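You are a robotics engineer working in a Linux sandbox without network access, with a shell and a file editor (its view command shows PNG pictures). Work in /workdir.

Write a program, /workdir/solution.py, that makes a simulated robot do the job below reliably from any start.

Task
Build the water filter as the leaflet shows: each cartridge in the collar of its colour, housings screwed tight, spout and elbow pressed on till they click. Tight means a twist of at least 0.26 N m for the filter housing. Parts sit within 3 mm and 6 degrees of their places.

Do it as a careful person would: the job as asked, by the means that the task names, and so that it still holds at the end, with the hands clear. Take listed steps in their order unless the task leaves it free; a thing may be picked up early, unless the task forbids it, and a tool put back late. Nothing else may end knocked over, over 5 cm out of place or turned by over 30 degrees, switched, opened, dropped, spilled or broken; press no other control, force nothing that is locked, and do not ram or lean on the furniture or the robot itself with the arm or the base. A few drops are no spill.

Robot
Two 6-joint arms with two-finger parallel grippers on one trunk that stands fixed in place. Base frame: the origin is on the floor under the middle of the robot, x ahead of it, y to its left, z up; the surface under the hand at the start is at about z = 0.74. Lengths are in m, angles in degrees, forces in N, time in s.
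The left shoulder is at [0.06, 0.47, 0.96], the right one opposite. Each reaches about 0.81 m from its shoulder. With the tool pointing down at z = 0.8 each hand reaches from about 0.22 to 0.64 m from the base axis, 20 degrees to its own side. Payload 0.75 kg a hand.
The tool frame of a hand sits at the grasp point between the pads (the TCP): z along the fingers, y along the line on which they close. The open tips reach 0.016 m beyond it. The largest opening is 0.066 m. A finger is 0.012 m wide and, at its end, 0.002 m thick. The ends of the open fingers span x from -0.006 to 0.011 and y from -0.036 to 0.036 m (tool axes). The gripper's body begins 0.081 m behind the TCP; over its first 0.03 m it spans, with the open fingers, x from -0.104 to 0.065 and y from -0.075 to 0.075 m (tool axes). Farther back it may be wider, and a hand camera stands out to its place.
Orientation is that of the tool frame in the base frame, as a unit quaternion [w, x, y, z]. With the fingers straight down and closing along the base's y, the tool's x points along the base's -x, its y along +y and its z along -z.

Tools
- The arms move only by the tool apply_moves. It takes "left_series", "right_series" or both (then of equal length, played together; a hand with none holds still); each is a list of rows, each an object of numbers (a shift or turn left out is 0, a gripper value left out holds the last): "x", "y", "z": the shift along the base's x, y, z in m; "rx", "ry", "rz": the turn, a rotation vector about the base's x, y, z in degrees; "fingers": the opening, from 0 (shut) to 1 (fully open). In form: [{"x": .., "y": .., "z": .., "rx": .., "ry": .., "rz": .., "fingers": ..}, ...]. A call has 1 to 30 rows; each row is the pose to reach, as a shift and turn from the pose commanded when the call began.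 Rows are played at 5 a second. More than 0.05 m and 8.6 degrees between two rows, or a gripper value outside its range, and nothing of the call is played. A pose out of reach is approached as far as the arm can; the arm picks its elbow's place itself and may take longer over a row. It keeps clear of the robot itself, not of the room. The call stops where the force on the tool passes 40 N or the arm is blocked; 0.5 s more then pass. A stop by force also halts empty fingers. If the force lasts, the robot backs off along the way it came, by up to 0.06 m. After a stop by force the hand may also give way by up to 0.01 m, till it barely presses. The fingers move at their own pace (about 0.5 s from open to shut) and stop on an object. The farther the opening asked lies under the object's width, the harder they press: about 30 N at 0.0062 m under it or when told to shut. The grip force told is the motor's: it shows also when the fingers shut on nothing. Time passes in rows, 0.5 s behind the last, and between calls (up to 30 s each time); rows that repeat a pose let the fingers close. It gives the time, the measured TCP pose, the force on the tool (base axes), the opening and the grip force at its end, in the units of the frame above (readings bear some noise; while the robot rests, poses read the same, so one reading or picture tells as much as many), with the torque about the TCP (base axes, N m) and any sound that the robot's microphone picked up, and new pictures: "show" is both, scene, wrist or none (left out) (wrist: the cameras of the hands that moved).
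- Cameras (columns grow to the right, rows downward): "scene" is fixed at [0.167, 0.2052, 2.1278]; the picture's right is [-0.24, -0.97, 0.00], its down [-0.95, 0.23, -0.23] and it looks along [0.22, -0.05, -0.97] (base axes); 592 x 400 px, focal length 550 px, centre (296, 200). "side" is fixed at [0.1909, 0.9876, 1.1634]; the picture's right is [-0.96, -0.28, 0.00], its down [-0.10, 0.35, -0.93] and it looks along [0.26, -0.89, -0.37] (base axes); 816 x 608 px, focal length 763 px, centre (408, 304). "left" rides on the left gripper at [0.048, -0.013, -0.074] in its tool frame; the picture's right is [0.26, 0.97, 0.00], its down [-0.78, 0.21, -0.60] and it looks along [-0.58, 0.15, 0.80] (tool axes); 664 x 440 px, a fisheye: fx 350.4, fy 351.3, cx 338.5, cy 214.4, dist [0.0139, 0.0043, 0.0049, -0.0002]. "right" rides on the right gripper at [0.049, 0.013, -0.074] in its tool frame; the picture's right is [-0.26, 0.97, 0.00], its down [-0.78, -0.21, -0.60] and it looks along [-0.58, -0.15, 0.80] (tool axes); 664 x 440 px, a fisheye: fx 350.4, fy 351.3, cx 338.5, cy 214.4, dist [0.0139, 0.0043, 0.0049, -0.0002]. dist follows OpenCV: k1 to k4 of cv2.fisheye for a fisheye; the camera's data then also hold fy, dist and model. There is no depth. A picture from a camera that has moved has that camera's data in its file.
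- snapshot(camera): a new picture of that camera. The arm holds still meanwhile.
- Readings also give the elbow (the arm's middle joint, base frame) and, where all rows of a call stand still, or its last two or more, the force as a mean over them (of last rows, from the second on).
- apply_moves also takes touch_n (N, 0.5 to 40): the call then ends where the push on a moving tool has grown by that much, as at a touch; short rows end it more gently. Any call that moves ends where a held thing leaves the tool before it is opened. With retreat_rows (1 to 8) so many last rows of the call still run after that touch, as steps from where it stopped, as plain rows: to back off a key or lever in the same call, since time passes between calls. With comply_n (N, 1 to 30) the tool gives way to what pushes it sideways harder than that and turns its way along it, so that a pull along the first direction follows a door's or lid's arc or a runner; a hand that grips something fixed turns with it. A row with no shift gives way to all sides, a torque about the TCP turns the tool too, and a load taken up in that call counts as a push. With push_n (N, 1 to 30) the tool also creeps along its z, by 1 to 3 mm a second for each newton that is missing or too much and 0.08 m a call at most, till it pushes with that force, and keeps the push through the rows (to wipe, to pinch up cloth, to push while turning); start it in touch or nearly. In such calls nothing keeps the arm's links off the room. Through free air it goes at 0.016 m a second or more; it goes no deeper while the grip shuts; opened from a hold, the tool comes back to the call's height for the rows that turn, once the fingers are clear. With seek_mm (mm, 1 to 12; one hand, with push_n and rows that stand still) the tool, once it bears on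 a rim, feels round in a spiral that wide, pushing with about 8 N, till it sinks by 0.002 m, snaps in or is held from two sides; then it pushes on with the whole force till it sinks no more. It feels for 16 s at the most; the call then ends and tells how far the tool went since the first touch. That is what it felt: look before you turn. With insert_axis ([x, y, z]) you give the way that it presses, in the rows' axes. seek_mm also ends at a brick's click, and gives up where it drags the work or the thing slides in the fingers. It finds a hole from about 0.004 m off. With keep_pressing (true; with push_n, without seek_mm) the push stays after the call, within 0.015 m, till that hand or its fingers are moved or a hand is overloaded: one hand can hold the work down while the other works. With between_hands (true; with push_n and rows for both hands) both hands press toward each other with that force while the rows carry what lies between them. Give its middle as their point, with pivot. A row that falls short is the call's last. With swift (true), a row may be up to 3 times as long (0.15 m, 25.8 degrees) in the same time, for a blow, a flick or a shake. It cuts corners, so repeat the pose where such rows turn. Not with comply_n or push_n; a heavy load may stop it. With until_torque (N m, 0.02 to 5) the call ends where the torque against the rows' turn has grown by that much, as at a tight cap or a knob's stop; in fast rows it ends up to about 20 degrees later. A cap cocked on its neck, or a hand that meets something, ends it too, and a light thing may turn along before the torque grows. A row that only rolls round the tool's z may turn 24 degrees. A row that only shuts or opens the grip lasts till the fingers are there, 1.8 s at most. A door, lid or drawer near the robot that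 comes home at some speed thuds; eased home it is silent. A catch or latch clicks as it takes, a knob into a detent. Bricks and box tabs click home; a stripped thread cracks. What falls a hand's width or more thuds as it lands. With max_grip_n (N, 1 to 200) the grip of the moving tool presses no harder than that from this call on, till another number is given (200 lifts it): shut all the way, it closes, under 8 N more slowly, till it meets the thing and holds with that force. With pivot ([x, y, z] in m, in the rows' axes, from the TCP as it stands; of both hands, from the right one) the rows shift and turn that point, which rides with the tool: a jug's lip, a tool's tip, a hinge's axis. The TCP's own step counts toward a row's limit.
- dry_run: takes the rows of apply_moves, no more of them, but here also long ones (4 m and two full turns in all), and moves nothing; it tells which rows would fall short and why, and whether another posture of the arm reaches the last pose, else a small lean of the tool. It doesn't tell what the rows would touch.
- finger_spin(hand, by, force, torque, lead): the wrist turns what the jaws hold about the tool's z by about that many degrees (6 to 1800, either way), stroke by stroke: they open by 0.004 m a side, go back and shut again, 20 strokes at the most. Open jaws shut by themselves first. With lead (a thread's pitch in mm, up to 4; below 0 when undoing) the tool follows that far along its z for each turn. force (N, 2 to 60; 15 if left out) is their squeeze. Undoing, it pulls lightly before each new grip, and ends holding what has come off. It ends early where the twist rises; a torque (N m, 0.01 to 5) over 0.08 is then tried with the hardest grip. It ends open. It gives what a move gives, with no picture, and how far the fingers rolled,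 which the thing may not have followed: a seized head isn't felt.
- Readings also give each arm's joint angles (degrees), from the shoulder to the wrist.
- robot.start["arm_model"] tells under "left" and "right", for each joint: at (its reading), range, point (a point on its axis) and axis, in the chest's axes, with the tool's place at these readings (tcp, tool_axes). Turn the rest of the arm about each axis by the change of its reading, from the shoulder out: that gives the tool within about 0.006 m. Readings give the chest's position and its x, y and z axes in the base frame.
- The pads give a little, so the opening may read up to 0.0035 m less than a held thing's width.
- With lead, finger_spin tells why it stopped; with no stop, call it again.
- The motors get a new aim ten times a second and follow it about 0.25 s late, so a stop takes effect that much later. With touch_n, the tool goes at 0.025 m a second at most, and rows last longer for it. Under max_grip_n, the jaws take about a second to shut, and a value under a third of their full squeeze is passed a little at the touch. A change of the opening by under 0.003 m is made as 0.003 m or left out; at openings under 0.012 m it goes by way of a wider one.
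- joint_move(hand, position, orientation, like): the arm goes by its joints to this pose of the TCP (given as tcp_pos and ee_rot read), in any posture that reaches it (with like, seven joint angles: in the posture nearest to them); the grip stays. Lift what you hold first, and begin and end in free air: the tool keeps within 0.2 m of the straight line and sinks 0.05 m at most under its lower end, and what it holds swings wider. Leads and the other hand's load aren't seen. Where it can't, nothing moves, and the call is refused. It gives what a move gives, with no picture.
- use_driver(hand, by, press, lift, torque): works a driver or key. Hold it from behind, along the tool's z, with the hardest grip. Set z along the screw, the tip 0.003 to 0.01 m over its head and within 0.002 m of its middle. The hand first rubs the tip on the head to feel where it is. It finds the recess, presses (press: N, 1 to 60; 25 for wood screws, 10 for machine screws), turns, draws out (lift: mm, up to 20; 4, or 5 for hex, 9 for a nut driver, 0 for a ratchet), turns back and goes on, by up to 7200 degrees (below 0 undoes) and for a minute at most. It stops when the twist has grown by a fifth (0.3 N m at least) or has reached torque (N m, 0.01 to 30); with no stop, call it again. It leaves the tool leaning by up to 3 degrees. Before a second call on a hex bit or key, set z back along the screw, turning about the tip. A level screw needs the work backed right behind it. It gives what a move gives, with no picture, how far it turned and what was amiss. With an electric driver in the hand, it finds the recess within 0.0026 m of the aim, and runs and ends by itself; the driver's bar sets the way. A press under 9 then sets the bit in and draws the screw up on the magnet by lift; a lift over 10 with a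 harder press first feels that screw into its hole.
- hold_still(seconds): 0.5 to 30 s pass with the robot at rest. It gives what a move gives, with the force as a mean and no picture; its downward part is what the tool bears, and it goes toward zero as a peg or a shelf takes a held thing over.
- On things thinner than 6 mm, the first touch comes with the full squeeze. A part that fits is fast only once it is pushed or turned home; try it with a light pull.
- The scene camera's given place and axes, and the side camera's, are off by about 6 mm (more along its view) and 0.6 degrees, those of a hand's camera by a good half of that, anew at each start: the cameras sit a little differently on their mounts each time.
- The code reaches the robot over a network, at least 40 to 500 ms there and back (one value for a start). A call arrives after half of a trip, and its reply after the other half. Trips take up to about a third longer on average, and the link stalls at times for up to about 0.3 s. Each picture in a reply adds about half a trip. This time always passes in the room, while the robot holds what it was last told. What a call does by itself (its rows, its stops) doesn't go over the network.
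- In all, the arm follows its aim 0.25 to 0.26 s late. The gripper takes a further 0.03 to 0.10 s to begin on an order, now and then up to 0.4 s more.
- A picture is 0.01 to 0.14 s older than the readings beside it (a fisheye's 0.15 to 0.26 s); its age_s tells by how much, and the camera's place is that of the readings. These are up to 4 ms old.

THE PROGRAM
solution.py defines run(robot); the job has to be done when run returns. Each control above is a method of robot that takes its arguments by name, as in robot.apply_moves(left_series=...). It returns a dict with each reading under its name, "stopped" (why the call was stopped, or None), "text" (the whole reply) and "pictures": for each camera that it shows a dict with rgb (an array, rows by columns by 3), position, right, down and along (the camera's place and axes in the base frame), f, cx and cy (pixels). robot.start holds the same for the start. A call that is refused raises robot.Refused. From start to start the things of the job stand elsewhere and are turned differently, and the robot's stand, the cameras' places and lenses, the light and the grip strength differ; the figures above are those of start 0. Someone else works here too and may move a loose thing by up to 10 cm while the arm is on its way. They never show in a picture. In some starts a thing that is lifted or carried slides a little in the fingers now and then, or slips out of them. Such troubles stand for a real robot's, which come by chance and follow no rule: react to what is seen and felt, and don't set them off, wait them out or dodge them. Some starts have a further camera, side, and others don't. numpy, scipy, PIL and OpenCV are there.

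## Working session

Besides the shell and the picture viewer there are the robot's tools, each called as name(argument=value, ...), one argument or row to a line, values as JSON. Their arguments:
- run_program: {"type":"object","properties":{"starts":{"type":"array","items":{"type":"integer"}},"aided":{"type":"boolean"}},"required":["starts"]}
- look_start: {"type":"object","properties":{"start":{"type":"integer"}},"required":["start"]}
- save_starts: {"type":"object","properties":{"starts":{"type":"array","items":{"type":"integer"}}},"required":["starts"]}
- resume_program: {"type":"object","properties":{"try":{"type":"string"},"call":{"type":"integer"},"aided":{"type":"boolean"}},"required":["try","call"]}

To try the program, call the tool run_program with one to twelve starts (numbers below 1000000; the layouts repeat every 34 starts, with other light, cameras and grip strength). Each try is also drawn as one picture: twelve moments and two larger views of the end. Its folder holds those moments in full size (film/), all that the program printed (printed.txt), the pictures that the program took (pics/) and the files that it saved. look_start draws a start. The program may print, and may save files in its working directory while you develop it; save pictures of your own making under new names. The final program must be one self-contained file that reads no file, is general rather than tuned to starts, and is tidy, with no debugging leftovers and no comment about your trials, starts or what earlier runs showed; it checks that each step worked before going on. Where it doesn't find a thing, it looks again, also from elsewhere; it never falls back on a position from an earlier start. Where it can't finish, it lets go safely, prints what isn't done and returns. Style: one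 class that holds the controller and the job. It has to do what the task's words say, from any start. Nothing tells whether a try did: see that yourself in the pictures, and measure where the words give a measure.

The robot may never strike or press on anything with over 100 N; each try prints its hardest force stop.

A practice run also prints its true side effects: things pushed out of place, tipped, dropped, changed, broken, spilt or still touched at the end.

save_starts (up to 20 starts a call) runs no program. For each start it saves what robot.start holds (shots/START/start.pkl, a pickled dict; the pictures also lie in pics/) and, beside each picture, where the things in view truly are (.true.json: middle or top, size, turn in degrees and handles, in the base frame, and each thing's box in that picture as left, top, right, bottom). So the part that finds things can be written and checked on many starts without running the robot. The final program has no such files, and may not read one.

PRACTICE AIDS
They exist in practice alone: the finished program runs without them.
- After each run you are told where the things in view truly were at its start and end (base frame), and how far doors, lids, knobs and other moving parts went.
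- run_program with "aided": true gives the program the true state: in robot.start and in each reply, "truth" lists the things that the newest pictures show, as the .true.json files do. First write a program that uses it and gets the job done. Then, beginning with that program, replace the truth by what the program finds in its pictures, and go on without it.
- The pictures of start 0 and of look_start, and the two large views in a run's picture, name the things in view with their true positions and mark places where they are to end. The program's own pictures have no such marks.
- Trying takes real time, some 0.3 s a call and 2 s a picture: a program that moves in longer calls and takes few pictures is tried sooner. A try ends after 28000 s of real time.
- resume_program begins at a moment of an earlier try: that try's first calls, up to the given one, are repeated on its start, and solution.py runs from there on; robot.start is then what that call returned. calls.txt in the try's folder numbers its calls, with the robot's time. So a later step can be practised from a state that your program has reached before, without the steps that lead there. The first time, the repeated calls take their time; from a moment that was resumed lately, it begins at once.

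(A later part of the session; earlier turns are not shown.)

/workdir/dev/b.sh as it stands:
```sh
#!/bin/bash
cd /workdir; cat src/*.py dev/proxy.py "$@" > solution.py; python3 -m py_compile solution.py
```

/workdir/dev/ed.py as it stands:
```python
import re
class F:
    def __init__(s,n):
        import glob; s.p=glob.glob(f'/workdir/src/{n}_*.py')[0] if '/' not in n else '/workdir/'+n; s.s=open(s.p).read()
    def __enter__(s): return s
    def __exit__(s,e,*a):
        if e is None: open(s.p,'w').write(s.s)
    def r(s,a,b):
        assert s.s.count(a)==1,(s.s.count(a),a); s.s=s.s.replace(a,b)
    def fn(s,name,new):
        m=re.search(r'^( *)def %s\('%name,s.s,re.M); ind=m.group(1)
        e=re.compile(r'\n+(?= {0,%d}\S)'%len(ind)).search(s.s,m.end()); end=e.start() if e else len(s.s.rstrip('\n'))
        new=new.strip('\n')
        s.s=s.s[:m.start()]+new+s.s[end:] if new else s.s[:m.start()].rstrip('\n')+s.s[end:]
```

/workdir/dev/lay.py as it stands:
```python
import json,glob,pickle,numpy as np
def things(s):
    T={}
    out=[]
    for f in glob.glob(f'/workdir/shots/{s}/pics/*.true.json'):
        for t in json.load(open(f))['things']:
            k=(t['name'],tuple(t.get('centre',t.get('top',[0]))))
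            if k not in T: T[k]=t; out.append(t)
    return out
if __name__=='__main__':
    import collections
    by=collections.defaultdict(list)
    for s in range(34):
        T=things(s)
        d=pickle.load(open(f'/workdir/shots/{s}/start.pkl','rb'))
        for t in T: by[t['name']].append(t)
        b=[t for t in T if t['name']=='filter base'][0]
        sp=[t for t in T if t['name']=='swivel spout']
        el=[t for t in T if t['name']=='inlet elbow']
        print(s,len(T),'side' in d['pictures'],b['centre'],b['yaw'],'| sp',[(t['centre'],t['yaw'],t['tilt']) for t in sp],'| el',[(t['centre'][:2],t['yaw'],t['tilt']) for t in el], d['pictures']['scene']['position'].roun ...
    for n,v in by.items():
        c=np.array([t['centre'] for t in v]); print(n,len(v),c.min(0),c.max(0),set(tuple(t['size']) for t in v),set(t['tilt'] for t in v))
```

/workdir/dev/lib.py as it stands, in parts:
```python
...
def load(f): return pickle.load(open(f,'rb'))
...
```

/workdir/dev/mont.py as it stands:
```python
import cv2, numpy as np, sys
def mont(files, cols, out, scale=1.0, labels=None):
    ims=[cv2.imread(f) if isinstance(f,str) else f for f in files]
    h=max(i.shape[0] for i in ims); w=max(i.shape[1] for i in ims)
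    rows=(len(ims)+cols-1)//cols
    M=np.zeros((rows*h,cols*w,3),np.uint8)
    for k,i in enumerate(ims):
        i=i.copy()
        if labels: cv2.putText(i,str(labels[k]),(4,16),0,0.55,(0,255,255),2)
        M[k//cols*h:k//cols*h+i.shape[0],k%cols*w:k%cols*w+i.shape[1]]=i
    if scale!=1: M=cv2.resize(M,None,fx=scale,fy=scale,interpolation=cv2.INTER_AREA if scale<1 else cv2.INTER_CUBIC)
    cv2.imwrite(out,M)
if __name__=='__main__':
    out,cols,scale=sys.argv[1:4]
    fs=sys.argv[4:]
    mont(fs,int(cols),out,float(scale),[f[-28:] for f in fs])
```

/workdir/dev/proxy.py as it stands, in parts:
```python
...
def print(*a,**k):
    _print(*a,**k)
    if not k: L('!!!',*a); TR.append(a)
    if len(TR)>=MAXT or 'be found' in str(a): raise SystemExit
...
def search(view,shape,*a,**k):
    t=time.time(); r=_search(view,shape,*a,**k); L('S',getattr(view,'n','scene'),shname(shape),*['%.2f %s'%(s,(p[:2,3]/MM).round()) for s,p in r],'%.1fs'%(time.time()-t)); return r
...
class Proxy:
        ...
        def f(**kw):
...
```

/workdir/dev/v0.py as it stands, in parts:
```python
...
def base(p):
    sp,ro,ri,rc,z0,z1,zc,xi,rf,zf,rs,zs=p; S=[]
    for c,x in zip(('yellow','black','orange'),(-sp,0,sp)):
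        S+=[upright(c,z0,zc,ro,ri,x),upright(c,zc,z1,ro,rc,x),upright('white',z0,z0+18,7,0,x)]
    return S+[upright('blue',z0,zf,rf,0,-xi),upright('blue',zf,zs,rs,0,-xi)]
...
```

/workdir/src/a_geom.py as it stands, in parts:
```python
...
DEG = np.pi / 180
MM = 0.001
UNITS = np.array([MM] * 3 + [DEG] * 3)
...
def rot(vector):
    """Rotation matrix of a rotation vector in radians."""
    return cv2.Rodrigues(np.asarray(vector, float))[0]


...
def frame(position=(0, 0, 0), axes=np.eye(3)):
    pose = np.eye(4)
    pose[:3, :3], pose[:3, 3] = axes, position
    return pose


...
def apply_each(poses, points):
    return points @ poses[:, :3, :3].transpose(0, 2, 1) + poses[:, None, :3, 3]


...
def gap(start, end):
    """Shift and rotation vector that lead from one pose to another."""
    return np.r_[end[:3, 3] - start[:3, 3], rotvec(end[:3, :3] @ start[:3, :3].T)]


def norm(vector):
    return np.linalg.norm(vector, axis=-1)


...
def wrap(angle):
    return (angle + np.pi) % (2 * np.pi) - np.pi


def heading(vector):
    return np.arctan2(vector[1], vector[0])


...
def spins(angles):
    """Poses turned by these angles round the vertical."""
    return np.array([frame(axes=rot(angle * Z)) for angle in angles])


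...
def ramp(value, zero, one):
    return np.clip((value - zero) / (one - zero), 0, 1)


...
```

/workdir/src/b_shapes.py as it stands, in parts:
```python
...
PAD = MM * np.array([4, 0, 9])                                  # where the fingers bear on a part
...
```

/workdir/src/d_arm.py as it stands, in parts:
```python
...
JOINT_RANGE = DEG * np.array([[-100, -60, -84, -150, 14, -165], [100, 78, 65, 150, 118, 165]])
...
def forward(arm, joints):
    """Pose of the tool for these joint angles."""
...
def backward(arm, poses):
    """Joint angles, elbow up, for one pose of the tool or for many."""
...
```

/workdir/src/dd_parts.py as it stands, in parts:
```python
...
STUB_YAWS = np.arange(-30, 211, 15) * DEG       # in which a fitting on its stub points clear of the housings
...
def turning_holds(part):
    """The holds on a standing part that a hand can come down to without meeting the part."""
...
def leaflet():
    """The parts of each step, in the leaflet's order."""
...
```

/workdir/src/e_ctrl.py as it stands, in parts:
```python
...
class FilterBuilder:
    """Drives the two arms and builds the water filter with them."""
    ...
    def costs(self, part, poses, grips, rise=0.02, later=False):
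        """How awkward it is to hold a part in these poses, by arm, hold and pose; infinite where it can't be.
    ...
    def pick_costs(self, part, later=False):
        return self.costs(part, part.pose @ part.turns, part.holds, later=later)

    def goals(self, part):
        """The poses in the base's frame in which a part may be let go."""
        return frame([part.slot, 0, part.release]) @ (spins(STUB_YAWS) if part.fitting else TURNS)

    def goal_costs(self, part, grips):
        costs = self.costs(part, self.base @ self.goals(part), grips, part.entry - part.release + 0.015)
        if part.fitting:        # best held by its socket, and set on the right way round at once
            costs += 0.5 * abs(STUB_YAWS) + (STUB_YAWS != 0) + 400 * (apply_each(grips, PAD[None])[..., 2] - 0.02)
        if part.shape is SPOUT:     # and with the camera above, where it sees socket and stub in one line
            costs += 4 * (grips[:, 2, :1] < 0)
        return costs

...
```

```bash
cd /workdir/dev && cat > e2.py <<'EOF'
from ed import *
with F('d') as f:
    f.fn('follow','''
def follow(arm, joints, poses):
    """Joint angles that carry on from these through some poses; at the end of a joint's range the tool leans."""
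    path, limits = [], JOINT_RANGE + [[-DEG], [DEG]]
    for pose in poses:
        joints = np.clip(joints + wrap(backward(arm, pose) - joints), *limits)
        if norm(gap(pose, forward(arm, joints))[:3]) > MM / 2:
            joints = least_squares(lambda angles: gap(pose, forward(arm, angles)) / UNITS, joints, bounds=limits,
                                   ftol=1e-3).x
        path.append(joints)
    return path
''')
with F('e') as f:
    f.r('''                             + ramp(tips[able], 0, -0.003)
''','''                             + ramp(tips[able], 0, -0.003) + ramp(joints[:, 1], 73 * DEG, 78 * DEG)
''')
    f.r('''            starts = start @ spins(DEG * np.array([0, 30, -30, 60, -60, 90, -90, 120, 150]))
''','''            sag = frame(axes=rot((0 if self.clicked else 3.3) * DEG * X))     # while loose, it leans to its outlet
            starts = start @ spins(DEG * np.array([0, 30, -30, 60, -60, 90, -90, 120, 150])) @ sag
''')
EOF
python3 e2.py; cat > t49.py <<'EOF'
from lib import *
s=load(sorted(glob.glob('../shots/*/start.pkl'))[0])
class R: start=s
j=FilterBuilder(R); a=j.arms[1]
for q in ([33,83,-70,48,79,70],[33,60,-30,48,5,70],[33,60,-30,165,15,-100],[33,60,-30,20,60,175],[33,60,-30,20,125,0]):
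    q=np.array(q)*DEG; P=forward(a,q); t=time.time(); r=follow(a,q,[P])[0]; print(r/DEG,gap(P,forward(a,r))/UNITS,time.time()-t)
EOF
python3 t49.py
```

```text
[ 33.15  79.   -62.06  48.66  73.92  67.09] [-0.56 -0.37  0.2   0.42 -1.58 -1.69] 0.017914772033691406
[ 32.18  60.65 -34.04  30.23  13.    87.42] [ 0.52  0.15  0.29 -1.63  4.25  1.96] 0.012451171875
[ 32.17  59.94 -30.79 151.    14.07 -86.59] [ 0.22 -0.05  0.09 -0.28  1.32  2.08] 0.008340120315551758
[ 33.  60. -30.  20.  60. 166.] [ 0.    0.    0.    1.25 -2.36  8.59] 0.0005905628204345703
[ 32.37  56.14 -25.92  20.08 119.    -0.29] [-0.98 -0.38 -0.69  2.37 -5.01 -2.32] 0.0063898563385009766
```

```bash
cd /workdir && for d in runs/03[0-9]* runs/04*; do awk -v d=${d#runs/} '/^TAKE/{t=$0} /^TOOK/{w=$2; tl=$0; sub(/.*tilt /,"",tl); sub(/ B .*/,"",tl); if(t~/spout/ && tl+0>45){sub(/slot [0-9.]+/,"",t); sub(/\[.*/,"",t); printf "\n%s %s %s %s",d,t,w,tl; on=1}} /^LETGO/{on=0} /held thing left/{if(on) printf " SLIP %s %s %s",$6,$7,$8; else {s=t; sub(/slot.*/,"",s); printf "\n   %s other slip: %s %s %s %s",d,s,$6,$7,$8}; on=0}' $d/log.txt; done 2>/dev/null | cut -c1-150
```

```text
030_start4 TAKE spout right  tilt -16 z21  w22.1 89 err [-4.8 0.8 -5.2]
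030_start4 TAKE spout right  tilt -28 z21  w21.8 94 err [0.4 -8. -2. ]
   030_start7 other slip: TAKE housing right  [647.1 -121.9 985.8]
032_start11 TAKE spout left  tilt -21 z21  w21.3 96 err [4.4 -2.9 -5.7]
032_start11 TAKE spout left  tilt 44 z21  w21.8 93 err [-2.4 0.2 -0.9]
032_start11 TAKE spout left  tilt 40 z46  w8.4 93 err [-1.2 -1.4 -1.7]
032_start11 TAKE spout left  tilt 41 z46  w8.4 93 err [-0.8 0. -0.6]
032_start8 TAKE spout right  tilt 41 z21  w22.1 94 err [4.3 -1.7 1.7]
032_start8 TAKE spout right  tilt -36 z21  w21.8 93 err [1.3 -2.3 -0.2]
033_start8 TAKE spout right  tilt 3 z139  w8.8 93 err [0.2 -3. -1.4]
033_start8 TAKE spout right  tilt 45 z21  w21.8 94 err [10.4 -9.3 -9.8]
034_start11 TAKE spout left  tilt -29 z21  w21.8 96 err [0.6 0.6 -0.1]
034_start8 TAKE spout right  tilt 11 z120  w8.8 93 err [4. 1.8 -3.2]
034_start8 TAKE spout left  tilt -14 z21  w22.1 88 err [-1.1 -7.4 -0.9]
034_start8 TAKE spout left  tilt 45 z21  w22.1 93 err [-2.8 2.9 -0.1]
   039_start8 other slip: TAKE spout left  [378.6 20.5 789.4]
041_start12 TAKE spout right  tilt 1 z46  w6.3 90 err [-1.2 -4.9 -6.2]
041_start12 TAKE spout right  tilt 43 z21  w22.1 93 err [0.7 -2.7 0.6]
   041_start13 other slip: TAKE housing left  [432. 62.7 1026.2]
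041_start14 TAKE spout right  tilt 47 z21  w22.1 92 err [-0.4 -1.2 -2.5]
   042_start13 other slip: TAKE housing right  [326. 63.1 878.6]
042_start13 TAKE spout right  tilt 27 z80  w8.5 93 err [-0.4 -0.4 -2.8]
042_start13 TAKE spout right  tilt 46 z21  w22.3 93 err [0.2 -1.8 -1.9]
042_start15 TAKE spout right  tilt 15 z21  w22.0 94 err [-1.2 -1.1 -3.2]
042_start15 TAKE spout left  tilt 45 z21  w22.3 93 err [-3. -2.6 -1.3]
046_start16 TAKE spout right  tilt -3 z81  w8.5 89 err [-1.7 1.3 -1.9]
046_start16 TAKE spout right  tilt 42 z21  w22.4 93 err [0.4 1.8 1.6]
046_start17 TAKE spout left  tilt 7 z139  w9.0 96 err [-0.8 -0.4 -0.2]
046_start17 TAKE spout left  tilt 44 z21  w22.2 93 err [4.7 -3. -1.8]
046_start18 TAKE spout right  tilt -2 z81  w8.6 93 err [-1. 1.6 -2.8]
046_start18 TAKE spout right  tilt 46 z21  w22.2 93 err [-1.2 1.3 -0.6]
047_start20 TAKE spout right  tilt -11 z80  w8.5 94 err [-1.8 0.2 -1.7]
047_start20 TAKE spout right  tilt 46 z21  w22.3 93 err [2.5 1.4 -1. ]
047_start20 TAKE spout right  tilt -2 z139  w20.7 93 err [-1.7 -3.1 -2.1]
047_start20 TAKE spout right  tilt 5 z139  w9.6 93 err [-4.9 -1.9 -0.8]
047_start20 TAKE spout right  tilt 44 z21  w22.2 94 err [3.1 -0.3 -1.2]
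047_start22 TAKE spout right  tilt 2 z139  w15.6 93 err [-3. -12.4 -3.5]
047_start22 TAKE spout right  tilt -5 z21  w22.1 93 err [-1. -2.6 0.3]
047_start22 TAKE spout right  tilt 49 z21  w22.1 93 err [-3.7 -1.2 -1. ]
047_start23 TAKE spout left  tilt 13 z80  w8.4 94 err [0.3 0.9 -3.6]
047_start23 TAKE spout left  tilt 48 z21  w21.9 93 err [-3.1 2.4 -0.7] SLIP [314.7 328.6 879.4]
047_start23 TAKE spout left  tilt 48 z21  w21.7 93 err [-2. 1.8 -0.6]
048_start19 TAKE spout left  tilt 26 z139  w9.1 90 err [1.7 0.1 0.5] SLIP [339.2 -128.3 919.9]
048_start19 TAKE spout right  tilt 45 z21  w22.1 93 err [0.6 -1.2 0.2]
048_start21 TAKE spout right  tilt 33 z148  w8.9 93 err [-0.6 0.3 -5.6]
048_start21 TAKE spout right  tilt 39 z21  w22.4 90 err [2.7 -0.6 1.3]
048_start21 TAKE spout left  tilt 7 z151  w10.6 109 err [-15.3 11.2 -15.4]
048_start21 TAKE spout right  tilt 45 z21  w22.1 92 err [2. 1.2 1.3]
048_start21 TAKE spout left  tilt -20 z151  w8.3 107 err [-1.6 11.9 -16.3]
048_start21 TAKE spout right  tilt 46 z21  w22.4 93 err [0.6 2.1 -2.2]
   048_start21 other slip: TAKE spout right  [457.7 -30.1 903.
   048_start21 other slip: TAKE spout right  [461.4 -31.2 901.5]
048_start24 TAKE spout right  tilt 4 z120  w8.6 93 err [-0.6 -0.7 -0.6]
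048_start24 TAKE spout right  tilt 48 z21  w21.8 93 err [2.2 -2.9 1.6]
048_start9 TAKE spout right  tilt 11 z136  w10.5 93 err [-3.7 1.3 1.5] SLIP [452.6 -109.3 939.6]
048_start9 TAKE spout right  tilt -3 z46  w8.4 93 err [-1.6 3. -0.8]
048_start9 TAKE spout left  tilt 45 z21  w22.0 93 err [-3.2 1. -0. ]
```

```bash
cd /workdir/dev && cat > e3.py <<'EOF'
from ed import *
with F('e') as f:
    f.r('''        return self.costs(part, part.pose @ part.turns, part.holds, later=later)
''','''        on_bend = apply_each(part.holds, PAD[None])[..., 2] > 0.125      # the spout is poorly held there
        return self.costs(part, part.pose @ part.turns, part.holds, later=later) + 1.5 * on_bend
''')
EOF
python3 e3.py; ./b.sh
```

```text
(no output)
```

run_program(
  starts=[25,26,27,28],
  aided=true,
)

```text
start 25: the program ran to its end; ended at 2066 s after 1019 calls; force stops 1, the hardest at 40 N; side effects: none; picture: runs/049_start25/film.png
truly, at the start (base frame, m): filter base middle [0.548, 0.141, 0.763], turned -90.0 degrees; housing seal middle [0.38, 0.409, 0.743], turned -85.0 degrees; sediment cartridge middle [0.73, 0.28, 0.795], turned 19.0 degrees; centring ring middle [0.429, 0.065, 0.746], turned -48.0 degrees; housing seal middle [0.445, 0.311, 0.743], turned 93.0 degrees; carbon cartridge middle [0.653, 0.19, 0.795], turned 50.0 degrees; centring ring middle [0.448, -0.036, 0.746], turned 78.0 degrees; housing seal middle [0.421, 0.197, 0.743], turned 100.0 degrees; resin cartridge middle [0.456, 0.398, 0.795], turned 120.0 degrees; centring ring middle [0.399, -0.115, 0.746], turned -50.0 degrees; filter housing middle [0.712, 0.064, 0.798], turned 138.0 degrees; filter housing middle [0.662, -0.03, 0.798], turned -100.0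 degrees; filter housing middle [0.637, -0.181, 0.798], turned -89.0 degrees; inlet elbow middle [0.732, 0.426, 0.755], turned -86.0 degrees; swivel spout middle [0.42, -0.177, 0.749], turned -136.0 degrees; knurled clamp nut middle [0.493, -0.285, 0.753], turned -90.0 degrees
truly, at the end (base frame, m): filter base middle [0.538, 0.141, 0.763], turned -93.0 degrees; housing seal middle [0.543, 0.222, 0.769], turned -60.0 degrees; sediment cartridge middle [0.542, 0.223, 0.821], turned 35.0 degrees; centring ring middle [0.543, 0.223, 0.872], turned -30.0 degrees; housing seal middle [0.535, 0.058, 0.769], turned -119.0 degrees; carbon cartridge middle [0.539, 0.141, 0.821], turned 20.0 degrees; centring ring middle [0.54, 0.141, 0.872], turned 147.0 degrees; housing seal middle [0.539, 0.141, 0.769], turned 97.0 degrees; resin cartridge middle [0.535, 0.059, 0.821], turned -16.0 degrees; centring ring middle [0.536, 0.059, 0.872], turned -103.0 degrees; filter housing middle [0.542, 0.223, 0.83], turned 163.0 degrees; filter housing middle [0.538, 0.141, 0.83], turned 70.0 degrees; filter housing middle [0.535, 0.059, 0.83], turned 135.0 degrees; inlet elbow middle [0.538, 0.283, 0.786], turned 99.0 degrees; swivel spout middle [0.507, 0.0, 0.848], turned -94.0 degrees; tall thumb nut middle [0.428, 0.483, 0.775], turned -90.0 degrees
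Trying again: the centring ring has shifted.
Trying again: the housing isn't in its place.
Trying again: the housing isn't in its place.
Trying again: the housing isn't in its place.
Trying again: the housing didn't go in.
Trying again: the spout isn't in the fingers.
Trying again: no hand can turn the elbow.
Trying again: no hand can turn the elbow.

start 26: the program ran to its end; ended at 1376 s after 723 calls; force stops 0; side effects: wf spout is still touched; picture: runs/049_start26/film.png
truly, at the start (base frame, m): filter base middle [0.503, 0.172, 0.763], turned -87.0 degrees; housing seal middle [0.471, 0.391, 0.743], turned 78.0 degrees; sediment cartridge middle [0.594, 0.401, 0.795], turned 50.0 degrees; centring ring middle [0.342, 0.095, 0.746], turned -155.0 degrees; housing seal middle [0.55, 0.476, 0.743], turned 83.0 degrees; carbon cartridge middle [0.396, 0.297, 0.795], turned -98.0 degrees; centring ring middle [0.346, 0.02, 0.746], turned -105.0 degrees; housing seal middle [0.375, 0.204, 0.743], turned -47.0 degrees; resin cartridge middle [0.602, 0.319, 0.795], turned 76.0 degrees; centring ring middle [0.403, -0.059, 0.746], turned -46.0 degrees; filter housing middle [0.63, 0.161, 0.798], turned 49.0 degrees; filter housing middle [0.641, 0.012, 0.798], turned 121.0 degrees; filter housing middle [0.629, -0.157, 0.798], turned -40.0 degrees; inlet elbow middle [0.347, 0.399, 0.755], turned -76.0 degrees; swivel spout middle [0.469, -0.177, 0.749], turned -48.0 degrees; knurled clamp nut middle [0.443, -0.235, 0.753], turned -90.0 degrees
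truly, at the end (base frame, m): filter base middle [0.464, 0.169, 0.763], turned -104.0 degrees; housing seal middle [0.464, 0.17, 0.769], turned 44.0 degrees; sediment cartridge middle [0.483, 0.248, 0.821], turned 6.0 degrees; centring ring middle [0.464, 0.169, 0.872], turned -138.0 degrees; housing seal middle [0.444, 0.089, 0.769], turned 158.0 degrees; carbon cartridge middle [0.465, 0.169, 0.821], turned -36.0 degrees; centring ring middle [0.483, 0.248, 0.872], turned -89.0 degrees; housing seal middle [0.483, 0.248, 0.769], turned -43.0 degrees; resin cartridge middle [0.445, 0.089, 0.821], turned 127.0 degrees; centring ring middle [0.445, 0.089, 0.872], turned -167.0 degrees; filter housing middle [0.444, 0.089, 0.83], turned 13.0 degrees; filter housing middle [0.484, 0.249, 0.83], turned 8.0 degrees; filter housing middle [0.464, 0.169, 0.83], turned -81.0 degrees; inlet elbow middle [0.347, 0.399, 0.755], turned -76.0 degrees; swivel spout middle [0.43, 0.005, 0.848], turned 0.0 degrees; spout holder middle [0.498, -0.068, 0.751], turned -90.0 degrees
Trying again: the spout isn't in the fingers.
Trying again: the spout isn't in the fingers.
Trying again: the spout isn't in the fingers.
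Trying again: the spout isn't in the fingers.
Trying again: the spout isn't in the fingers.
Trying again: the spout isn't in the fingers.
Trying again: the spout isn't in the fingers.
Stopped: the spout isn't in the fingers.

start 27: the program ran to its end; ended at 1553 s after 709 calls; force stops 0; side effects: none; picture: runs/049_start27/film.png
truly, at the start (base frame, m): filter base middle [0.446, 0.105, 0.763], turned -87.0 degrees; housing seal middle [0.573, 0.431, 0.743], turned 145.0 degrees; sediment cartridge middle [0.567, 0.202, 0.795], turned -83.0 degrees; centring ring middle [0.549, -0.074, 0.746], turned 177.0 degrees; housing seal middle [0.305, 0.22, 0.743], turned 103.0 degrees; carbon cartridge middle [0.368, 0.324, 0.795], turned 36.0 degrees; centring ring middle [0.318, 0.039, 0.746], turned -12.0 degrees; housing seal middle [0.333, 0.131, 0.743], turned 159.0 degrees; resin cartridge middle [0.394, 0.414, 0.795], turned 60.0 degrees; centring ring middle [0.333, -0.16, 0.746], turned 179.0 degrees; filter housing middle [0.612, 0.057, 0.798], turned 119.0 degrees; filter housing middle [0.623, -0.027, 0.798], turned 175.0 degrees; filter housing middle [0.598, -0.154, 0.798], turned -123.0 degrees; inlet elbow middle [0.591, 0.134, 0.755], turned -90.0 degrees; swivel spout middle [0.34, -0.14, 0.751], turned -110.0 degrees; spout holder middle [0.448, -0.118, 0.751], turned -90.0 degrees
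truly, at the end (base frame, m): filter base middle [0.446, 0.104, 0.763], turned -88.0 degrees; housing seal middle [0.446, 0.105, 0.769], turned -47.0 degrees; sediment cartridge middle [0.443, 0.185, 0.821], turned -126.0 degrees; centring ring middle [0.444, 0.185, 0.872], turned -121.0 degrees; housing seal middle [0.442, 0.185, 0.769], turned 118.0 degrees; carbon cartridge middle [0.447, 0.104, 0.821], turned 82.0 degrees; centring ring middle [0.447, 0.104, 0.872], turned 33.0 degrees; housing seal middle [0.449, 0.022, 0.769], turned 174.0 degrees; resin cartridge middle [0.45, 0.022, 0.821], turned -72.0 degrees; centring ring middle [0.45, 0.022, 0.872], turned -105.0 degrees; filter housing middle [0.449, 0.022, 0.83], turned 66.0 degrees; filter housing middle [0.446, 0.104, 0.83], turned -163.0 degrees; filter housing middle [0.443, 0.186, 0.83], turned -73.0 degrees; inlet elbow middle [0.448, 0.247, 0.785], turned -86.0 degrees; swivel spout middle [0.426, -0.04, 0.848], turned -88.0 degrees; tall thumb nut middle [0.328, 0.567, 0.775], turned -90.0 degrees
The water filter is built.

start 28: the program ran to its end; ended at 1827 s after 863 calls; force stops 0; side effects: none; picture: runs/049_start28/film.png
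truly, at the start (base frame, m): filter base middle [0.486, 0.058, 0.763], turned -91.0 degrees; housing seal middle [0.457, 0.346, 0.743], turned 8.0 degrees; sediment cartridge middle [0.549, 0.362, 0.795], turned 85.0 degrees; centring ring middle [0.354, 0.007, 0.746], turned -114.0 degrees; housing seal middle [0.358, 0.205, 0.743], turned -88.0 degrees; carbon cartridge middle [0.643, 0.186, 0.795], turned -95.0 degrees; centring ring middle [0.39, -0.111, 0.746], turned 128.0 degrees; housing seal middle [0.354, 0.119, 0.743], turned -16.0 degrees; resin cartridge middle [0.585, 0.261, 0.795], turned 11.0 degrees; centring ring middle [0.39, -0.233, 0.746], turned -62.0 degrees; filter housing middle [0.671, -0.212, 0.798], turned 38.0 degrees; filter housing middle [0.7, -0.093, 0.798], turned -178.0 degrees; filter housing middle [0.52, -0.262, 0.798], turned -44.0 degrees; inlet elbow middle [0.346, 0.286, 0.755], turned -39.0 degrees; swivel spout middle [0.597, -0.023, 0.749], turned 97.0 degrees; knurled clamp nut middle [0.443, -0.335, 0.753], turned -90.0 degrees
truly, at the end (base frame, m): filter base middle [0.486, 0.058, 0.763], turned -91.0 degrees; housing seal middle [0.487, 0.141, 0.769], turned 22.0 degrees; sediment cartridge middle [0.488, 0.14, 0.821], turned 130.0 degrees; centring ring middle [0.488, 0.14, 0.872], turned -86.0 degrees; housing seal middle [0.486, 0.058, 0.769], turned -90.0 degrees; carbon cartridge middle [0.486, 0.058, 0.821], turned -141.0 degrees; centring ring middle [0.486, 0.058, 0.872], turned 143.0 degrees; housing seal middle [0.485, -0.023, 0.769], turned -4.0 degrees; resin cartridge middle [0.485, -0.024, 0.821], turned -91.0 degrees; centring ring middle [0.485, -0.024, 0.872], turned 108.0 degrees; filter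 housing middle [0.486, 0.058, 0.83], turned 68.0 degrees; filter housing middle [0.487, 0.14, 0.83], turned 131.0 degrees; filter housing middle [0.484, -0.024, 0.83], turned 98.0 degrees; inlet elbow middle [0.495, 0.201, 0.785], turned -91.0 degrees; swivel spout middle [0.458, -0.082, 0.848], turned -96.0 degrees; swivel lug middle [0.373, 0.651, 0.746], turned -90.0 degrees
Trying again: the housing didn't go in.
The water filter is built.
```

```bash
cd /workdir && cat > dev/w.sh <<'EOF'
#!/bin/bash
# w.sh run from to
awk -v a=$2 -v b=$3 '/^c\[/{split($1,x,/[][]/); n=x[2]+0} n>=a && n<=b {if($0~/^(TAKE|TOOK|HOLD|MOUNT|YAW|LAY|FOUND|!!!)/) print n,$0; else if($0~/\*\*/) print}' /workdir/runs/$1/log.txt | sed -E 's/ err \[[^]]*\]//; s/ slot [-0-9.]+//; s/; the commanded.*//; s/the (right|left) tool went since the //' | cut -c1-${4:-170}
EOF
chmod +x dev/w.sh; n=$(awk '/^c\[/{split($1,x,/[][]/); n=x[2]} /^MOUNT housing/{m=n} END{print m}' runs/049_start26/log.txt); dev/w.sh 049_start26 $n 700
```

```text
531 MOUNT housing True [-0.1 0.5 0.7 0.2 -0. -149.1] true [-0.1 -0.7] foot 32 yaw 112 tilt 0 B [0.504, 0.171] -87.0
533 TAKE spout right tilt -2 z139 [44. 54. -16. -3. 52. -57.]
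544 TOOK w9.9 true [197.8 -51.9] foot -8 yaw 75 tilt 93 B [0.504, 0.171] -87.0
544 LAY [345.4 -177.9 752.8]
546 HOLD spout tilt 93.4 true [114.6 -148.7] foot 12 yaw 33 tilt 92 B [0.504, 0.171] -87.0
552 MOUNT spout False [194.5 -181.1 -17.6 -128.9 3.6 122.6] true [116.6 -147.8] foot -7 yaw 5 tilt 93 B [0.504, 0.171] -87.0
556 FOUND spout [359.6 -177.9 754.1] [-0.1 1. -0.1] true [116.6 -147.8] foot -7 yaw 5 tilt 93 B [0.504, 0.171] -87.0
556 TAKE spout right tilt 46 z21 [59. 69. -34. -28. 93. 151.]
563 TOOK w22.3 true [116.6 -147.8] foot -7 yaw 2 tilt 93 B [0.504, 0.171] -87.0
566 HOLD spout tilt 1.0 true [24.6 6.2] foot 60 yaw 108 tilt 0 B [0.504, 0.171] -87.0
c[579] r 3 6 4 [0, 0, -1] t1100 45.6s [506.1 17.8 794. ] F [2. 4. 0.] Mz 0.16 w22.0/33 ** first touch: [-0.0036, -0.0008, -0.0016] heard: snap stopped in row 3 (right han
580 HOLD spout tilt 0.6 true [24.6 6.2] foot 30 yaw 107 tilt 0 B [0.502, 0.17] -87.0
580 YAW spout 103.4 True true [24.6 6.2] foot 30 yaw 107 tilt 0 B [0.502, 0.17] -87.0
586 MOUNT spout True [-0. -1.3 0.3 -0.1 0.8 107.9] true [24.6 6.2] foot 30 yaw 107 tilt 0 B [0.502, 0.17] -87.0
586 YAW spout 107.9 True true [24.6 6.2] foot 30 yaw 107 tilt 0 B [0.502, 0.17] -87.0
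586 TAKE spout left tilt 41 z153 [-55. 62. -58. 35. 62. 13.]
604 TOOK w9.0 true [24.6 6.2] foot 30 yaw 107 tilt 0 B [0.503, 0.17] -87.0
c[605] l 25 t1150 7.3s [499.2 -8.1 933.8] F [3. -3. 1.] Mz -0.02 w0.0/25 ** stopped in row 6 (left hand): the held thing left the tool
605 !!! Trying again: the spout isn't in the fingers.
607 MOUNT spout True [-1.1 -0.4 -0.1 1.1 1.3 107.6] true [24.4 8.2] foot 30 yaw 108 tilt 0 B [0.502, 0.17] -88.0
607 FOUND spout [511.7 25.8 769.6] [0. -0. 1.] true [24.4 8.2] foot 30 yaw 108 tilt 0 B [0.502, 0.17] -88.0
607 YAW spout 107.6 True true [24.4 8.2] foot 30 yaw 108 tilt 0 B [0.502, 0.17] -88.0
607 TAKE spout left tilt 41 z153 [-55. 63. -59. 36. 63. 14.]
623 TOOK w9.0 true [24.4 8.2] foot 30 yaw 108 tilt 0 B [0.502, 0.17] -88.0
c[624] l 25 t1182 18.0s [479.4 -6.8 934.1] F [0. 0. 0.] Mz -0.1 w0.0/26 ** stopped in row 13 (left hand): the held thing left the tool
624 !!! Trying again: the spout isn't in the fingers.
626 MOUNT spout True [-1.4 -0.3 1.4 0.8 1.2 106.5] true [23.9 6.8] foot 30 yaw 107 tilt 0 B [0.491, 0.168] -92.0
626 FOUND spout [490.4 26.9 771.3] [0. -0. 1.] true [23.9 6.8] foot 30 yaw 107 tilt 0 B [0.491, 0.168] -92.0
626 YAW spout 106.5 True true [23.9 6.8] foot 30 yaw 107 tilt 0 B [0.491, 0.168] -92.0
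626 TAKE spout left tilt 40 z153 [-58. 66. -65. 37. 73. 18.]
642 TOOK w9.3 true [23.9 6.8] foot 30 yaw 107 tilt 0 B [0.491, 0.168] -92.0
c[643] l 25 t1213 15.7s [460.4 -2.1 934.4] F [3. -5. 2.] Mz 0.01 w0.0/26 ** stopped in row 10 (left hand): the held thing left the tool
643 !!! Trying again: the spout isn't in the fingers.
645 MOUNT spout True [-2. 0.1 1.1 0.8 1.3 106.2] true [24.1 6.6] foot 30 yaw 107 tilt 0 B [0.483, 0.168] -95.0
645 FOUND spout [473.8 25.7 771.1] [0. -0. 1.] true [24.1 6.6] foot 30 yaw 107 tilt 0 B [0.483, 0.168] -95.0
645 YAW spout 106.2 True true [24.1 6.6] foot 30 yaw 107 tilt 0 B [0.483, 0.168] -95.0
645 TAKE spout left tilt -30 z153 [-56. 62. -61. 26. 74. -157.]
659 TOOK w9.0 true [24.1 6.6] foot 30 yaw 107 tilt 0 B [0.483, 0.168] -95.0
c[660] l 22 t1244 6.2s [455.2 2.7 935.2] F [-4. 7. -2.] Mz -0.04 w0.0/26 ** stopped in row 6 (left hand): the held thing left the tool
660 !!! Trying again: the spout isn't in the fingers.
663 MOUNT spout True [0.4 0.6 1.8 0.1 -0. 107. ] true [23.1 7.4] foot 30 yaw 107 tilt 0 B [0.481, 0.167] -96.0
663 FOUND spout [470.8 22.9 771.5] [-0. -0. 1.] true [23.1 7.4] foot 30 yaw 107 tilt 0 B [0.481, 0.167] -96.0
663 YAW spout 107.0 True true [23.1 7.4] foot 30 yaw 107 tilt 0 B [0.481, 0.167] -96.0
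663 TAKE spout left tilt 30 z153 [-57. 62. -62. 26. 73. 22.]
669 TOOK w8.7 true [24.1 7.5] foot 30 yaw 107 tilt 0 B [0.481, 0.167] -96.0
c[670] l 22 t1271 10.4s [439.1 0.1 928.5] F [-6. 9. -2.] Mz 0.03 w0.0/26 ** stopped in row 10 (left hand): the held thing left the tool
670 !!! Trying again: the spout isn't in the fingers.
672 MOUNT spout True [-0.3 -0.4 2. -0.2 0.6 106.6] true [23.8 8.2] foot 30 yaw 107 tilt 0 B [0.475, 0.167] -99.0
672 FOUND spout [457.1 24.3 771.8] [0. -0. 1.] true [23.8 8.2] foot 30 yaw 107 tilt 0 B [0.475, 0.167] -99.0
672 YAW spout 106.6 True true [23.8 8.2] foot 30 yaw 107 tilt 0 B [0.475, 0.167] -99.0
672 TAKE spout left tilt -20 z153 [-54. 61. -63. 14. 78. -150.]
689 TOOK w8.4 true [23.9 7.2] foot 30 yaw 107 tilt 0 B [0.476, 0.167] -99.0
c[690] l 18 t1304 3.8s [444.7 0.2 946.9] F [-10. 13. -4.] Mz 0.0 w0.0/26 ** stopped in row 4 (left hand): the held thing left the tool
690 !!! Trying again: the spout isn't in the fingers.
693 MOUNT spout True [0.7 -0.3 3. -0.9 0.3 106.1] true [23.9 7.2] foot 30 yaw 107 tilt 0 B [0.476, 0.167] -99.0
693 FOUND spout [457.2 24. 772.7] [0. 0. 1.] true [23.9 7.2] foot 30 yaw 107 tilt 0 B [0.476, 0.167] -99.0
693 YAW spout 106.1 True true [23.9 7.2] foot 30 yaw 107 tilt 0 B [0.476, 0.167] -99.0
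693 TAKE spout left tilt -20 z153 [-54. 60. -62. 14. 77. -150.]
```

```bash
cd /workdir && for d in runs/0[0-4]*; do awk -v d=${d#runs/} '/^c\[/{n=$1} /^TAKE/{p=$2; t=$0; sub(/.*tilt/,"",t); sub(/\[.*/,"",t); if(c && p==cp) printf " |T%s",t} /heard:.*(snap|pop)/{if($0~/pop/) printf " POP"; else {c=1; cp=p; printf "\n%s %s %s %s",d,n,p,($0~/first touch/)?"SEEK":""}} /^MOUNT (spout|elbow)/{if(c && $2==cp){y=$0; sub(/.*yaw /,"",y); sub(/ .*/,"",y); printf " %s",y}}' $d/log.txt; done 2>/dev/null | cut -c1-200 | grep -E "SEEK|\|T|POP"; echo; grep -c "first touch" runs/04*/log.txt | awk -F: '{s+=$2} END{print s}'; n=$(awk '/^c\[/{split($1,x,/[][]/); n=x[2]} /^MOUNT spout/{m=n} END{print m}' runs/049_start25/log.txt); dev/w.sh 049_start25 $n 1100
```

```text
015_start2    POP
017_start2    POP
030_start4 c[284] spout  10 |T -45 z105  POP
032_start8 c[577] spout  114 |T 45 z122  POP 55 |T 47 z122  -1 |T 43 z122  5 |T 43 z122  5 |T 46 z122 
039_start8 c[145]   POP
039_start8 c[147]   POP
039_start8 c[161] spout  43 |T -48 z21  POP
039_start8 c[186] spout  28 |T -48 z21  30
040_start8 c[242] elbow  POP -3 |T 0 z20 
041_start12 c[534] spout  212 |T 0 z122  POP -1 |T -46 z21 
042_start13 c[608] spout  -6 |T 12 z122  -6 |T 12 z122  -6 |T 12 z122  -6 |T 12 z122  -6 |T 12 z122  -6 |T 12 z122  -6 |T 12 z122  -6 |T 12 z122  -6 |T 12 z122  -6 |T 12 z122  -6 |T 12 z122  -6 |T 12 
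045_start13 c[680] elbow  9 |T 35 z20  POP
046_start16 c[498] spout SEEK 176 |T -5 z153  POP 1 |T -40 z46 
047_start20 c[790] elbow  -4 |T 35 z20  POP
047_start23 c[548] spout  75 |T 4 z153  POP 1 |T 4 z122 
047_start23 c[606] elbow SEEK -28 |T 35 z20  POP -14 |T -43 z20  -8 |T 35 z20 
048_start24 c[502] spout  194 |T -10 z153  POP 88 |T 4 z153  0 |T -40 z46 
048_start24 c[576] elbow  90 |T 36 z20  POP 1 |T 35 z20 
048_start9 c[554] elbow SEEK POP -12 |T 43 z20 
049_start25 c[908] spout SEEK POP 136 |T 35 z153  57 |T 28 z153  1 |T 39 z122 
049_start25 c[999] elbow  POP 234 |T 36 z20  192
049_start26 c[579] spout SEEK 107 |T 41 z153  108 |T 41 z153  107 |T 40 z153  107 |T -30 z153  107 |T 30 z153  107 |T -20 z153  107 |T -20 z153  107 |T -20 z153  POP
049_start27 c[591] spout  96 |T 5 z153  POP 0 |T -46 z21 
049_start27 c[676] elbow  14 |T 35 z20  POP
049_start28 c[789] elbow SEEK POP 164 |T 36 z20  102 |T 35 z20  43 |T 35 z20  7 |T -51 z20 

50
977 MOUNT spout True [0.3 -0.3 2.7 -0. -0.7 -0.8] true [-0.5 -24.6] foot 30 yaw -1 tilt 0 B [0.539, 0.141] -93.0
977 YAW spout -0.8 True true [-0.5 -24.6] foot 30 yaw -1 tilt 0 B [0.539, 0.141] -93.0
977 TAKE elbow left tilt -35 z20 [-10. 71. -46. 32. 40. 123.]
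983 TOOK w21.9 true [-150.8 178.9] foot 0 yaw 7 tilt 0 B [0.539, 0.141] -93.0
986 HOLD elbow tilt 2.1 true [5.1 -5.2] foot 63 yaw 210 tilt 1 B [0.539, 0.141] -93.0
c[997] l 3 6 4 [0, 0, -1] t2023 96.5s [554.6 292.5 802.4] F [23. -4. 6.] Mz -0.05 w22.1/30 ** first touch: [-0.0021, 0.0004, -0.0004]
998 HOLD elbow tilt 2.6 true [4.2 -7.3] foot 30 yaw 210 tilt 3 B [0.538, 0.141] -93.0
998 YAW elbow 209.5 False true [4.2 -7.3] foot 30 yaw 210 tilt 3 B [0.538, 0.141] -93.0
c[999] l 3 t2025 9.1s [555. 292.4 800.9] F [10. 1. 19.] Mz -0.09 w22.3/30 ** heard: snap
c[1001] l 5 t2028 7.9s [557.5 317.8 815.8] F [-1. -0. -6.] Mz 0.02 w38.2/0 ** heard: pop
1004 MOUNT elbow True [-0.2 -0.1 -0.1 0.8 -0.1 -123.7] true [6. -2.8] foot 31 yaw 234 tilt 0 B [0.538, 0.141] -92.0
1004 YAW elbow 236.3 False true [6. -2.8] foot 31 yaw 234 tilt 0 B [0.538, 0.141] -92.0
1004 TAKE elbow left tilt 36 z20 [-8. 54. -17. -44. 57. 109.]
1014 TOOK w21.9 true [6. -4.2] foot 31 yaw 236 tilt 0 B [0.538, 0.141] -93.0
1019 MOUNT elbow True [-0.2 0. -0.3 0.8 0.9 -165.3] true [1.2 -7.4] foot 31 yaw 192 tilt 0 B [0.538, 0.141] -93.0
1019 YAW elbow 194.7 False true [1.2 -7.4] foot 31 yaw 192 tilt 0 B [0.538, 0.141] -93.0
1019 !!! Trying again: no hand can turn the elbow.
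1019 YAW elbow 194.7 False true [1.2 -7.4] foot 31 yaw 192 tilt 0 B [0.538, 0.141] -93.0
1019 !!! Trying again: no hand can turn the elbow.
```

```bash
cd /workdir && for d in runs/04[5-9]*; do echo -n "${d#runs/}: "; awk '/^TAKE/{p=substr($2,1,2)} /heard:.*(snap|pop)/{h=$0; sub(/.*heard: /,"",h); sub(/ stopped.*/,"",h); f=$0; sub(/.* F /,"",f); sub(/ w[0-9].*/,"",f); gsub(/\. /," ",f); printf "%s %s r%s %s %s | ",p,$1,$3,f,h}' $d/log.txt; echo; done 2>/dev/null | sed 's/c\[//g; s/\.\]/]/g; s/ Mz//g' | cut -c1-330; awk "/^c\[996\]/,/^c\[1002\]/" runs/049_start25/log.txt | cut -c1-200
```

```text
045_start13: sp 598] r2 [7 10 17] -0.08 snap | el 680] r2 [-9 5 23] -0.07 snap | el 692] r4 [-12 4 3] 0.19 pop | el 700] r2 [-10 6 24] 0.03 snap | 
046_start16: sp 498] r3 [2 1 0] 0.2 snap | sp 512] r28 [-7 -12 -2] 0.05 pop | sp 529] r2 [-2 -2 18] 0.01 snap | el 579] r2 [1 0 17] -0.18 snap | 
046_start17: sp 572] r2 [-4 -4 19] -0.18 snap | el 630] r2 [-7 3 16] -0.01 snap | 
046_start18: sp 663] r2 [-9 -4 20] 0.03 snap | el 736] r2 [8 -3 25] -0.17 snap | 
047_start20: sp 726] r2 [1 2 14] -0.02 snap | el 790] r2 [-8 2 20] -0.16 snap | el 805] r3 [12 -4 -6] -0.18 pop | el 812] r2 [-2 -1 19] -0.16 snap | 
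047_start21: 
047_start22: sp 749] r2 [-8 -4 21] -0.12 snap | el 815] r2 [-6 4 26] -0.15 snap | 
047_start23: sp 548] r3 [-1 -7 19] 0.23 snap | sp 562] r13 [-12 -14 -4] 0.11 pop | sp 585] r2 [4 5 18] 0.05 snap | el 606] r3 [-1 1 2] -0.17 snap | el 620] r5 [7 -4 -4] -0.09 pop | el 648] r2 [-8 4 16] 0.14 snap | 
048_start19: sp 637] r2 [-5 -1 19] 0.06 snap | el 702] r2 [-2 2 19] -0.05 snap | 
048_start21: sp 928] r2 [5 4 26] 0.18 snap | el 989] r2 [-4 2 15] -0.05 snap | 
048_start24: sp 502] r3 [1 -1 21] -0.07 snap | sp 520] r1 [1 -0 3] 0.07 pop | sp 550] r2 [-3 -1 15] 0.04 snap | el 576] r3 [-8 13 23] -0.34 snap | el 596] r1 [-6 2 1] 0.05 pop | el 621] r2 [-10 2 17] 0.12 snap | 
048_start9: sp 527] r2 [-6 -5 18] -0.18 snap | el 554] r3 [-2 -1 -0] 0.02 snap | el 557] r1 [1 1 -3] 0.07 pop | el 582] r2 [7 -5 18] 0.05 snap | 
049_start25: sp 908] r3 [-2 -2 1] -0.18 snap | sp 910] r3 [2 3 -9] 0.03 pop | sp 971] r2 [-2 2 17] 0.06 snap | el 999] r3 [10 1 19] -0.09 snap | el 1001] r5 [-1 -0 -6] 0.02 pop | 
049_start26: sp 579] r3 [2 4 0] 0.16 snap | sp 722] r1 [-10 15 0] 0.0 pop | sp 723] r18 [8 -8 3] -0.09 snap | 
049_start27: sp 591] r3 [-4 2 15] -0.04 snap | sp 612] r16 [-12 -16 -3] 0.11 pop | sp 637] r2 [10 8 20] 0.06 snap | el 676] r3 [-18 3 26] 0.15 snap | el 697] r4 [-11 3 2] 0.16 pop | el 702] r2 [-3 -0 20] 0.01 snap | 
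049_start28: sp 771] r2 [0 2 15] -0.04 snap | el 789] r3 [0 1 -1] -0.08 snap | el 791] r3 [6 -4 -6] 0.08 pop | el 856] r2 [4 -1 7] 0.12 snap | 
c[996] l 1 t2003 2.3s [554.1 291.8 820.3] F [-13. 1. 0.] Mz 0.14 w21.9/30
go 10 [-0.3 0.6 -1.2 -0. 0.3 0.2]
c[997] l 3 6 4 [0, 0, -1] t2023 96.5s [554.6 292.5 802.4] F [23. -4. 6.] Mz -0.05 w22.1/30 ** the left tool went since the first touch: [-0.0021, 0.0004, -0.0004]
c[998] snap left 4.2s
F 998 elbow 0.87 [0. -0. 0.8 -0.3 0.6 -0. ]
F 998 ? 0.78 [-1. -0.2 -0.6 -0.1 0. 0. ]
HOLD elbow tilt 2.6 true [4.2 -7.3] foot 30 yaw 210 tilt 3 err [-0.7 0.5 -0.6] B [0.538, 0.141] -93.0
STATE 998 real 3571
YAW elbow 209.5 False true [4.2 -7.3] foot 30 yaw 210 tilt 3 err [-0.7 0.5 -0.6] B [0.538, 0.141] -93.0
c[999] l 3 t2025 9.1s [555. 292.4 800.9] F [10. 1. 19.] Mz -0.09 w22.3/30 ** heard: snap
c[1000] l 1 200 t2026 6.6s [550.2 293.2 788.5] F [4. 1. 10.] Mz -0.01 w38.2/0
c[1001] l 5 t2028 7.9s [557.5 317.8 815.8] F [-1. -0. -6.] Mz 0.02 w38.2/0 ** heard: pop
LETGO elbow 2
c[1002] l 30 t2035 7.1s [537.3 309.6 966.4] F [12. -3. 0.] Mz 0.1 w66.0/0
```

```bash
cd /workdir/dev && cat >> lib.py <<'EOF'
def job(run,n):
    j=FilterBuilder.__new__(FilterBuilder); j.__dict__.update(load(f'/workdir/runs/{run}/state{n:03d}.pkl'))
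    if j.danger is not None: j.danger=j.danger.astype(float)
    for p,q in zip(j.parts,sum(leaflet(),[])):
        keep={k:getattr(p,k) for k in ('pose','lost','mounted','done','slot','early_moves')}; p.__dict__.update(q.__dict__); p.__dict__.update(keep)
    return j
def states(run): return sorted(int(re.search(r'state(\d+)',f)[1]) for f in glob.glob(f'/workdir/runs/{run}/state*.pkl'))
EOF
cat > t50.py <<'EOF'
from lib import *
np.set_printoptions(precision=1)
j=job('049_start25',977); p=j.parts[-1]
print(STUB_YAWS/DEG)
c=j.costs(p,j.base@j.goals(p),p.holds,.03); print(c.min(1))
g=turning_holds(p); print(len(p.holds),len(g)); c=j.costs(p,j.base@j.goals(p),g); print(c.min(1)); print((c<99).sum(1))
for k in (2,15):
    for i in np.argsort(c[0,:,k])[:6]:
        T=(j.base@j.goals(p))[k]@g[i]; print(k,c[0,i,k].round(1),'tilt',round(np.arccos(-T[2,2])/DEG),'dir',round(heading(T[:3,2])/DEG),'camup',T[2,0]>0,backward(j.arms[0],T)/DEG)
print(j.pick_costs(p).min(), (j.pick_costs(p).min(2)+j.goal_costs(p,p.holds).min(2)).min(), j.goal_costs(p,p.holds).min((0,1)))
EOF
python3 t50.py
```

```text
[-30. -15.   0.  15.  30.  45.  60.  75.  90. 105. 120. 135. 150. 165. 180. 195. 210.]
[[2.3 3.2 3.3 0.9 0.9 0.9 0.8 0.8 0.9 0.9 1.5 2.9 2.3 3.2 3.3 0.9 0.9]
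 [inf inf inf inf inf inf inf inf inf inf inf inf inf inf inf inf inf]]
120 120
[[2.3 3.2 3.3 0.9 0.9 0.9 0.8 0.8 0.9 0.9 1.5 2.9 2.3 3.2 3.3 0.9 0.9]
 [inf inf inf inf inf inf inf inf inf inf inf inf inf inf inf inf inf]]
[[25 16  8  3  8 15 25 34 39 39 37 27 20 11  3  4 11]
 [ 0  0  0  0  0  0  0  0  0  0  0  0  0  0  0  0  0]]
2 3.3 tilt 35 dir -39 camup False [-15.7  42.5   4.7 -53.   16.4  71.2]
2 3.8 tilt 43 dir -39 camup False [-14.3  42.5  10.  -99.2  16.7 118. ]
2 4.0 tilt 43 dir -39 camup True [ -14.    42.7   11.2 -103.5   17.2  -57.1]
2 4.3 tilt 50 dir -39 camup True [ -12.8   44.1   14.6 -127.1   24.9  -32.8]
2 4.7 tilt 50 dir -39 camup False [ -13.2   43.5   13.7 -124.9   23.9  144.5]
2 5.0 tilt 35 dir -39 camup True [ -15.3   42.4    6.3  -57.3   15.8 -104.1]
15 0.9 tilt 35 dir -132 camup False [ -9.8  70.4 -51.4 -29.1  91.3 126.7]
15 1.6 tilt 35 dir -132 camup True [ -9.2  71.8 -53.5 -28.9  92.1 -53.1]
15 3.3 tilt 20 dir -132 camup False [-14.1  62.  -39.6 -18.1  77.9 123.1]
15 4.6 tilt 20 dir -144 camup False [-14.9  64.8 -45.2 -15.5  83.6 132.5]
15 inf tilt 50 dir 36 camup True [-38.3  53.5  -6.8  68.4  52.5  56.4]
15 inf tilt 50 dir -12 camup True [-24.7  43.2  16.7 152.2  21.4  17.8]
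1.328341642172249 5.4235074665260665 [3.5 4.3 3.3 2.1 2.2 2.3 2.3 2.5 2.6 2.9 3.5 5.1 4.6 5.6 5.9 3.6 3.7]
```

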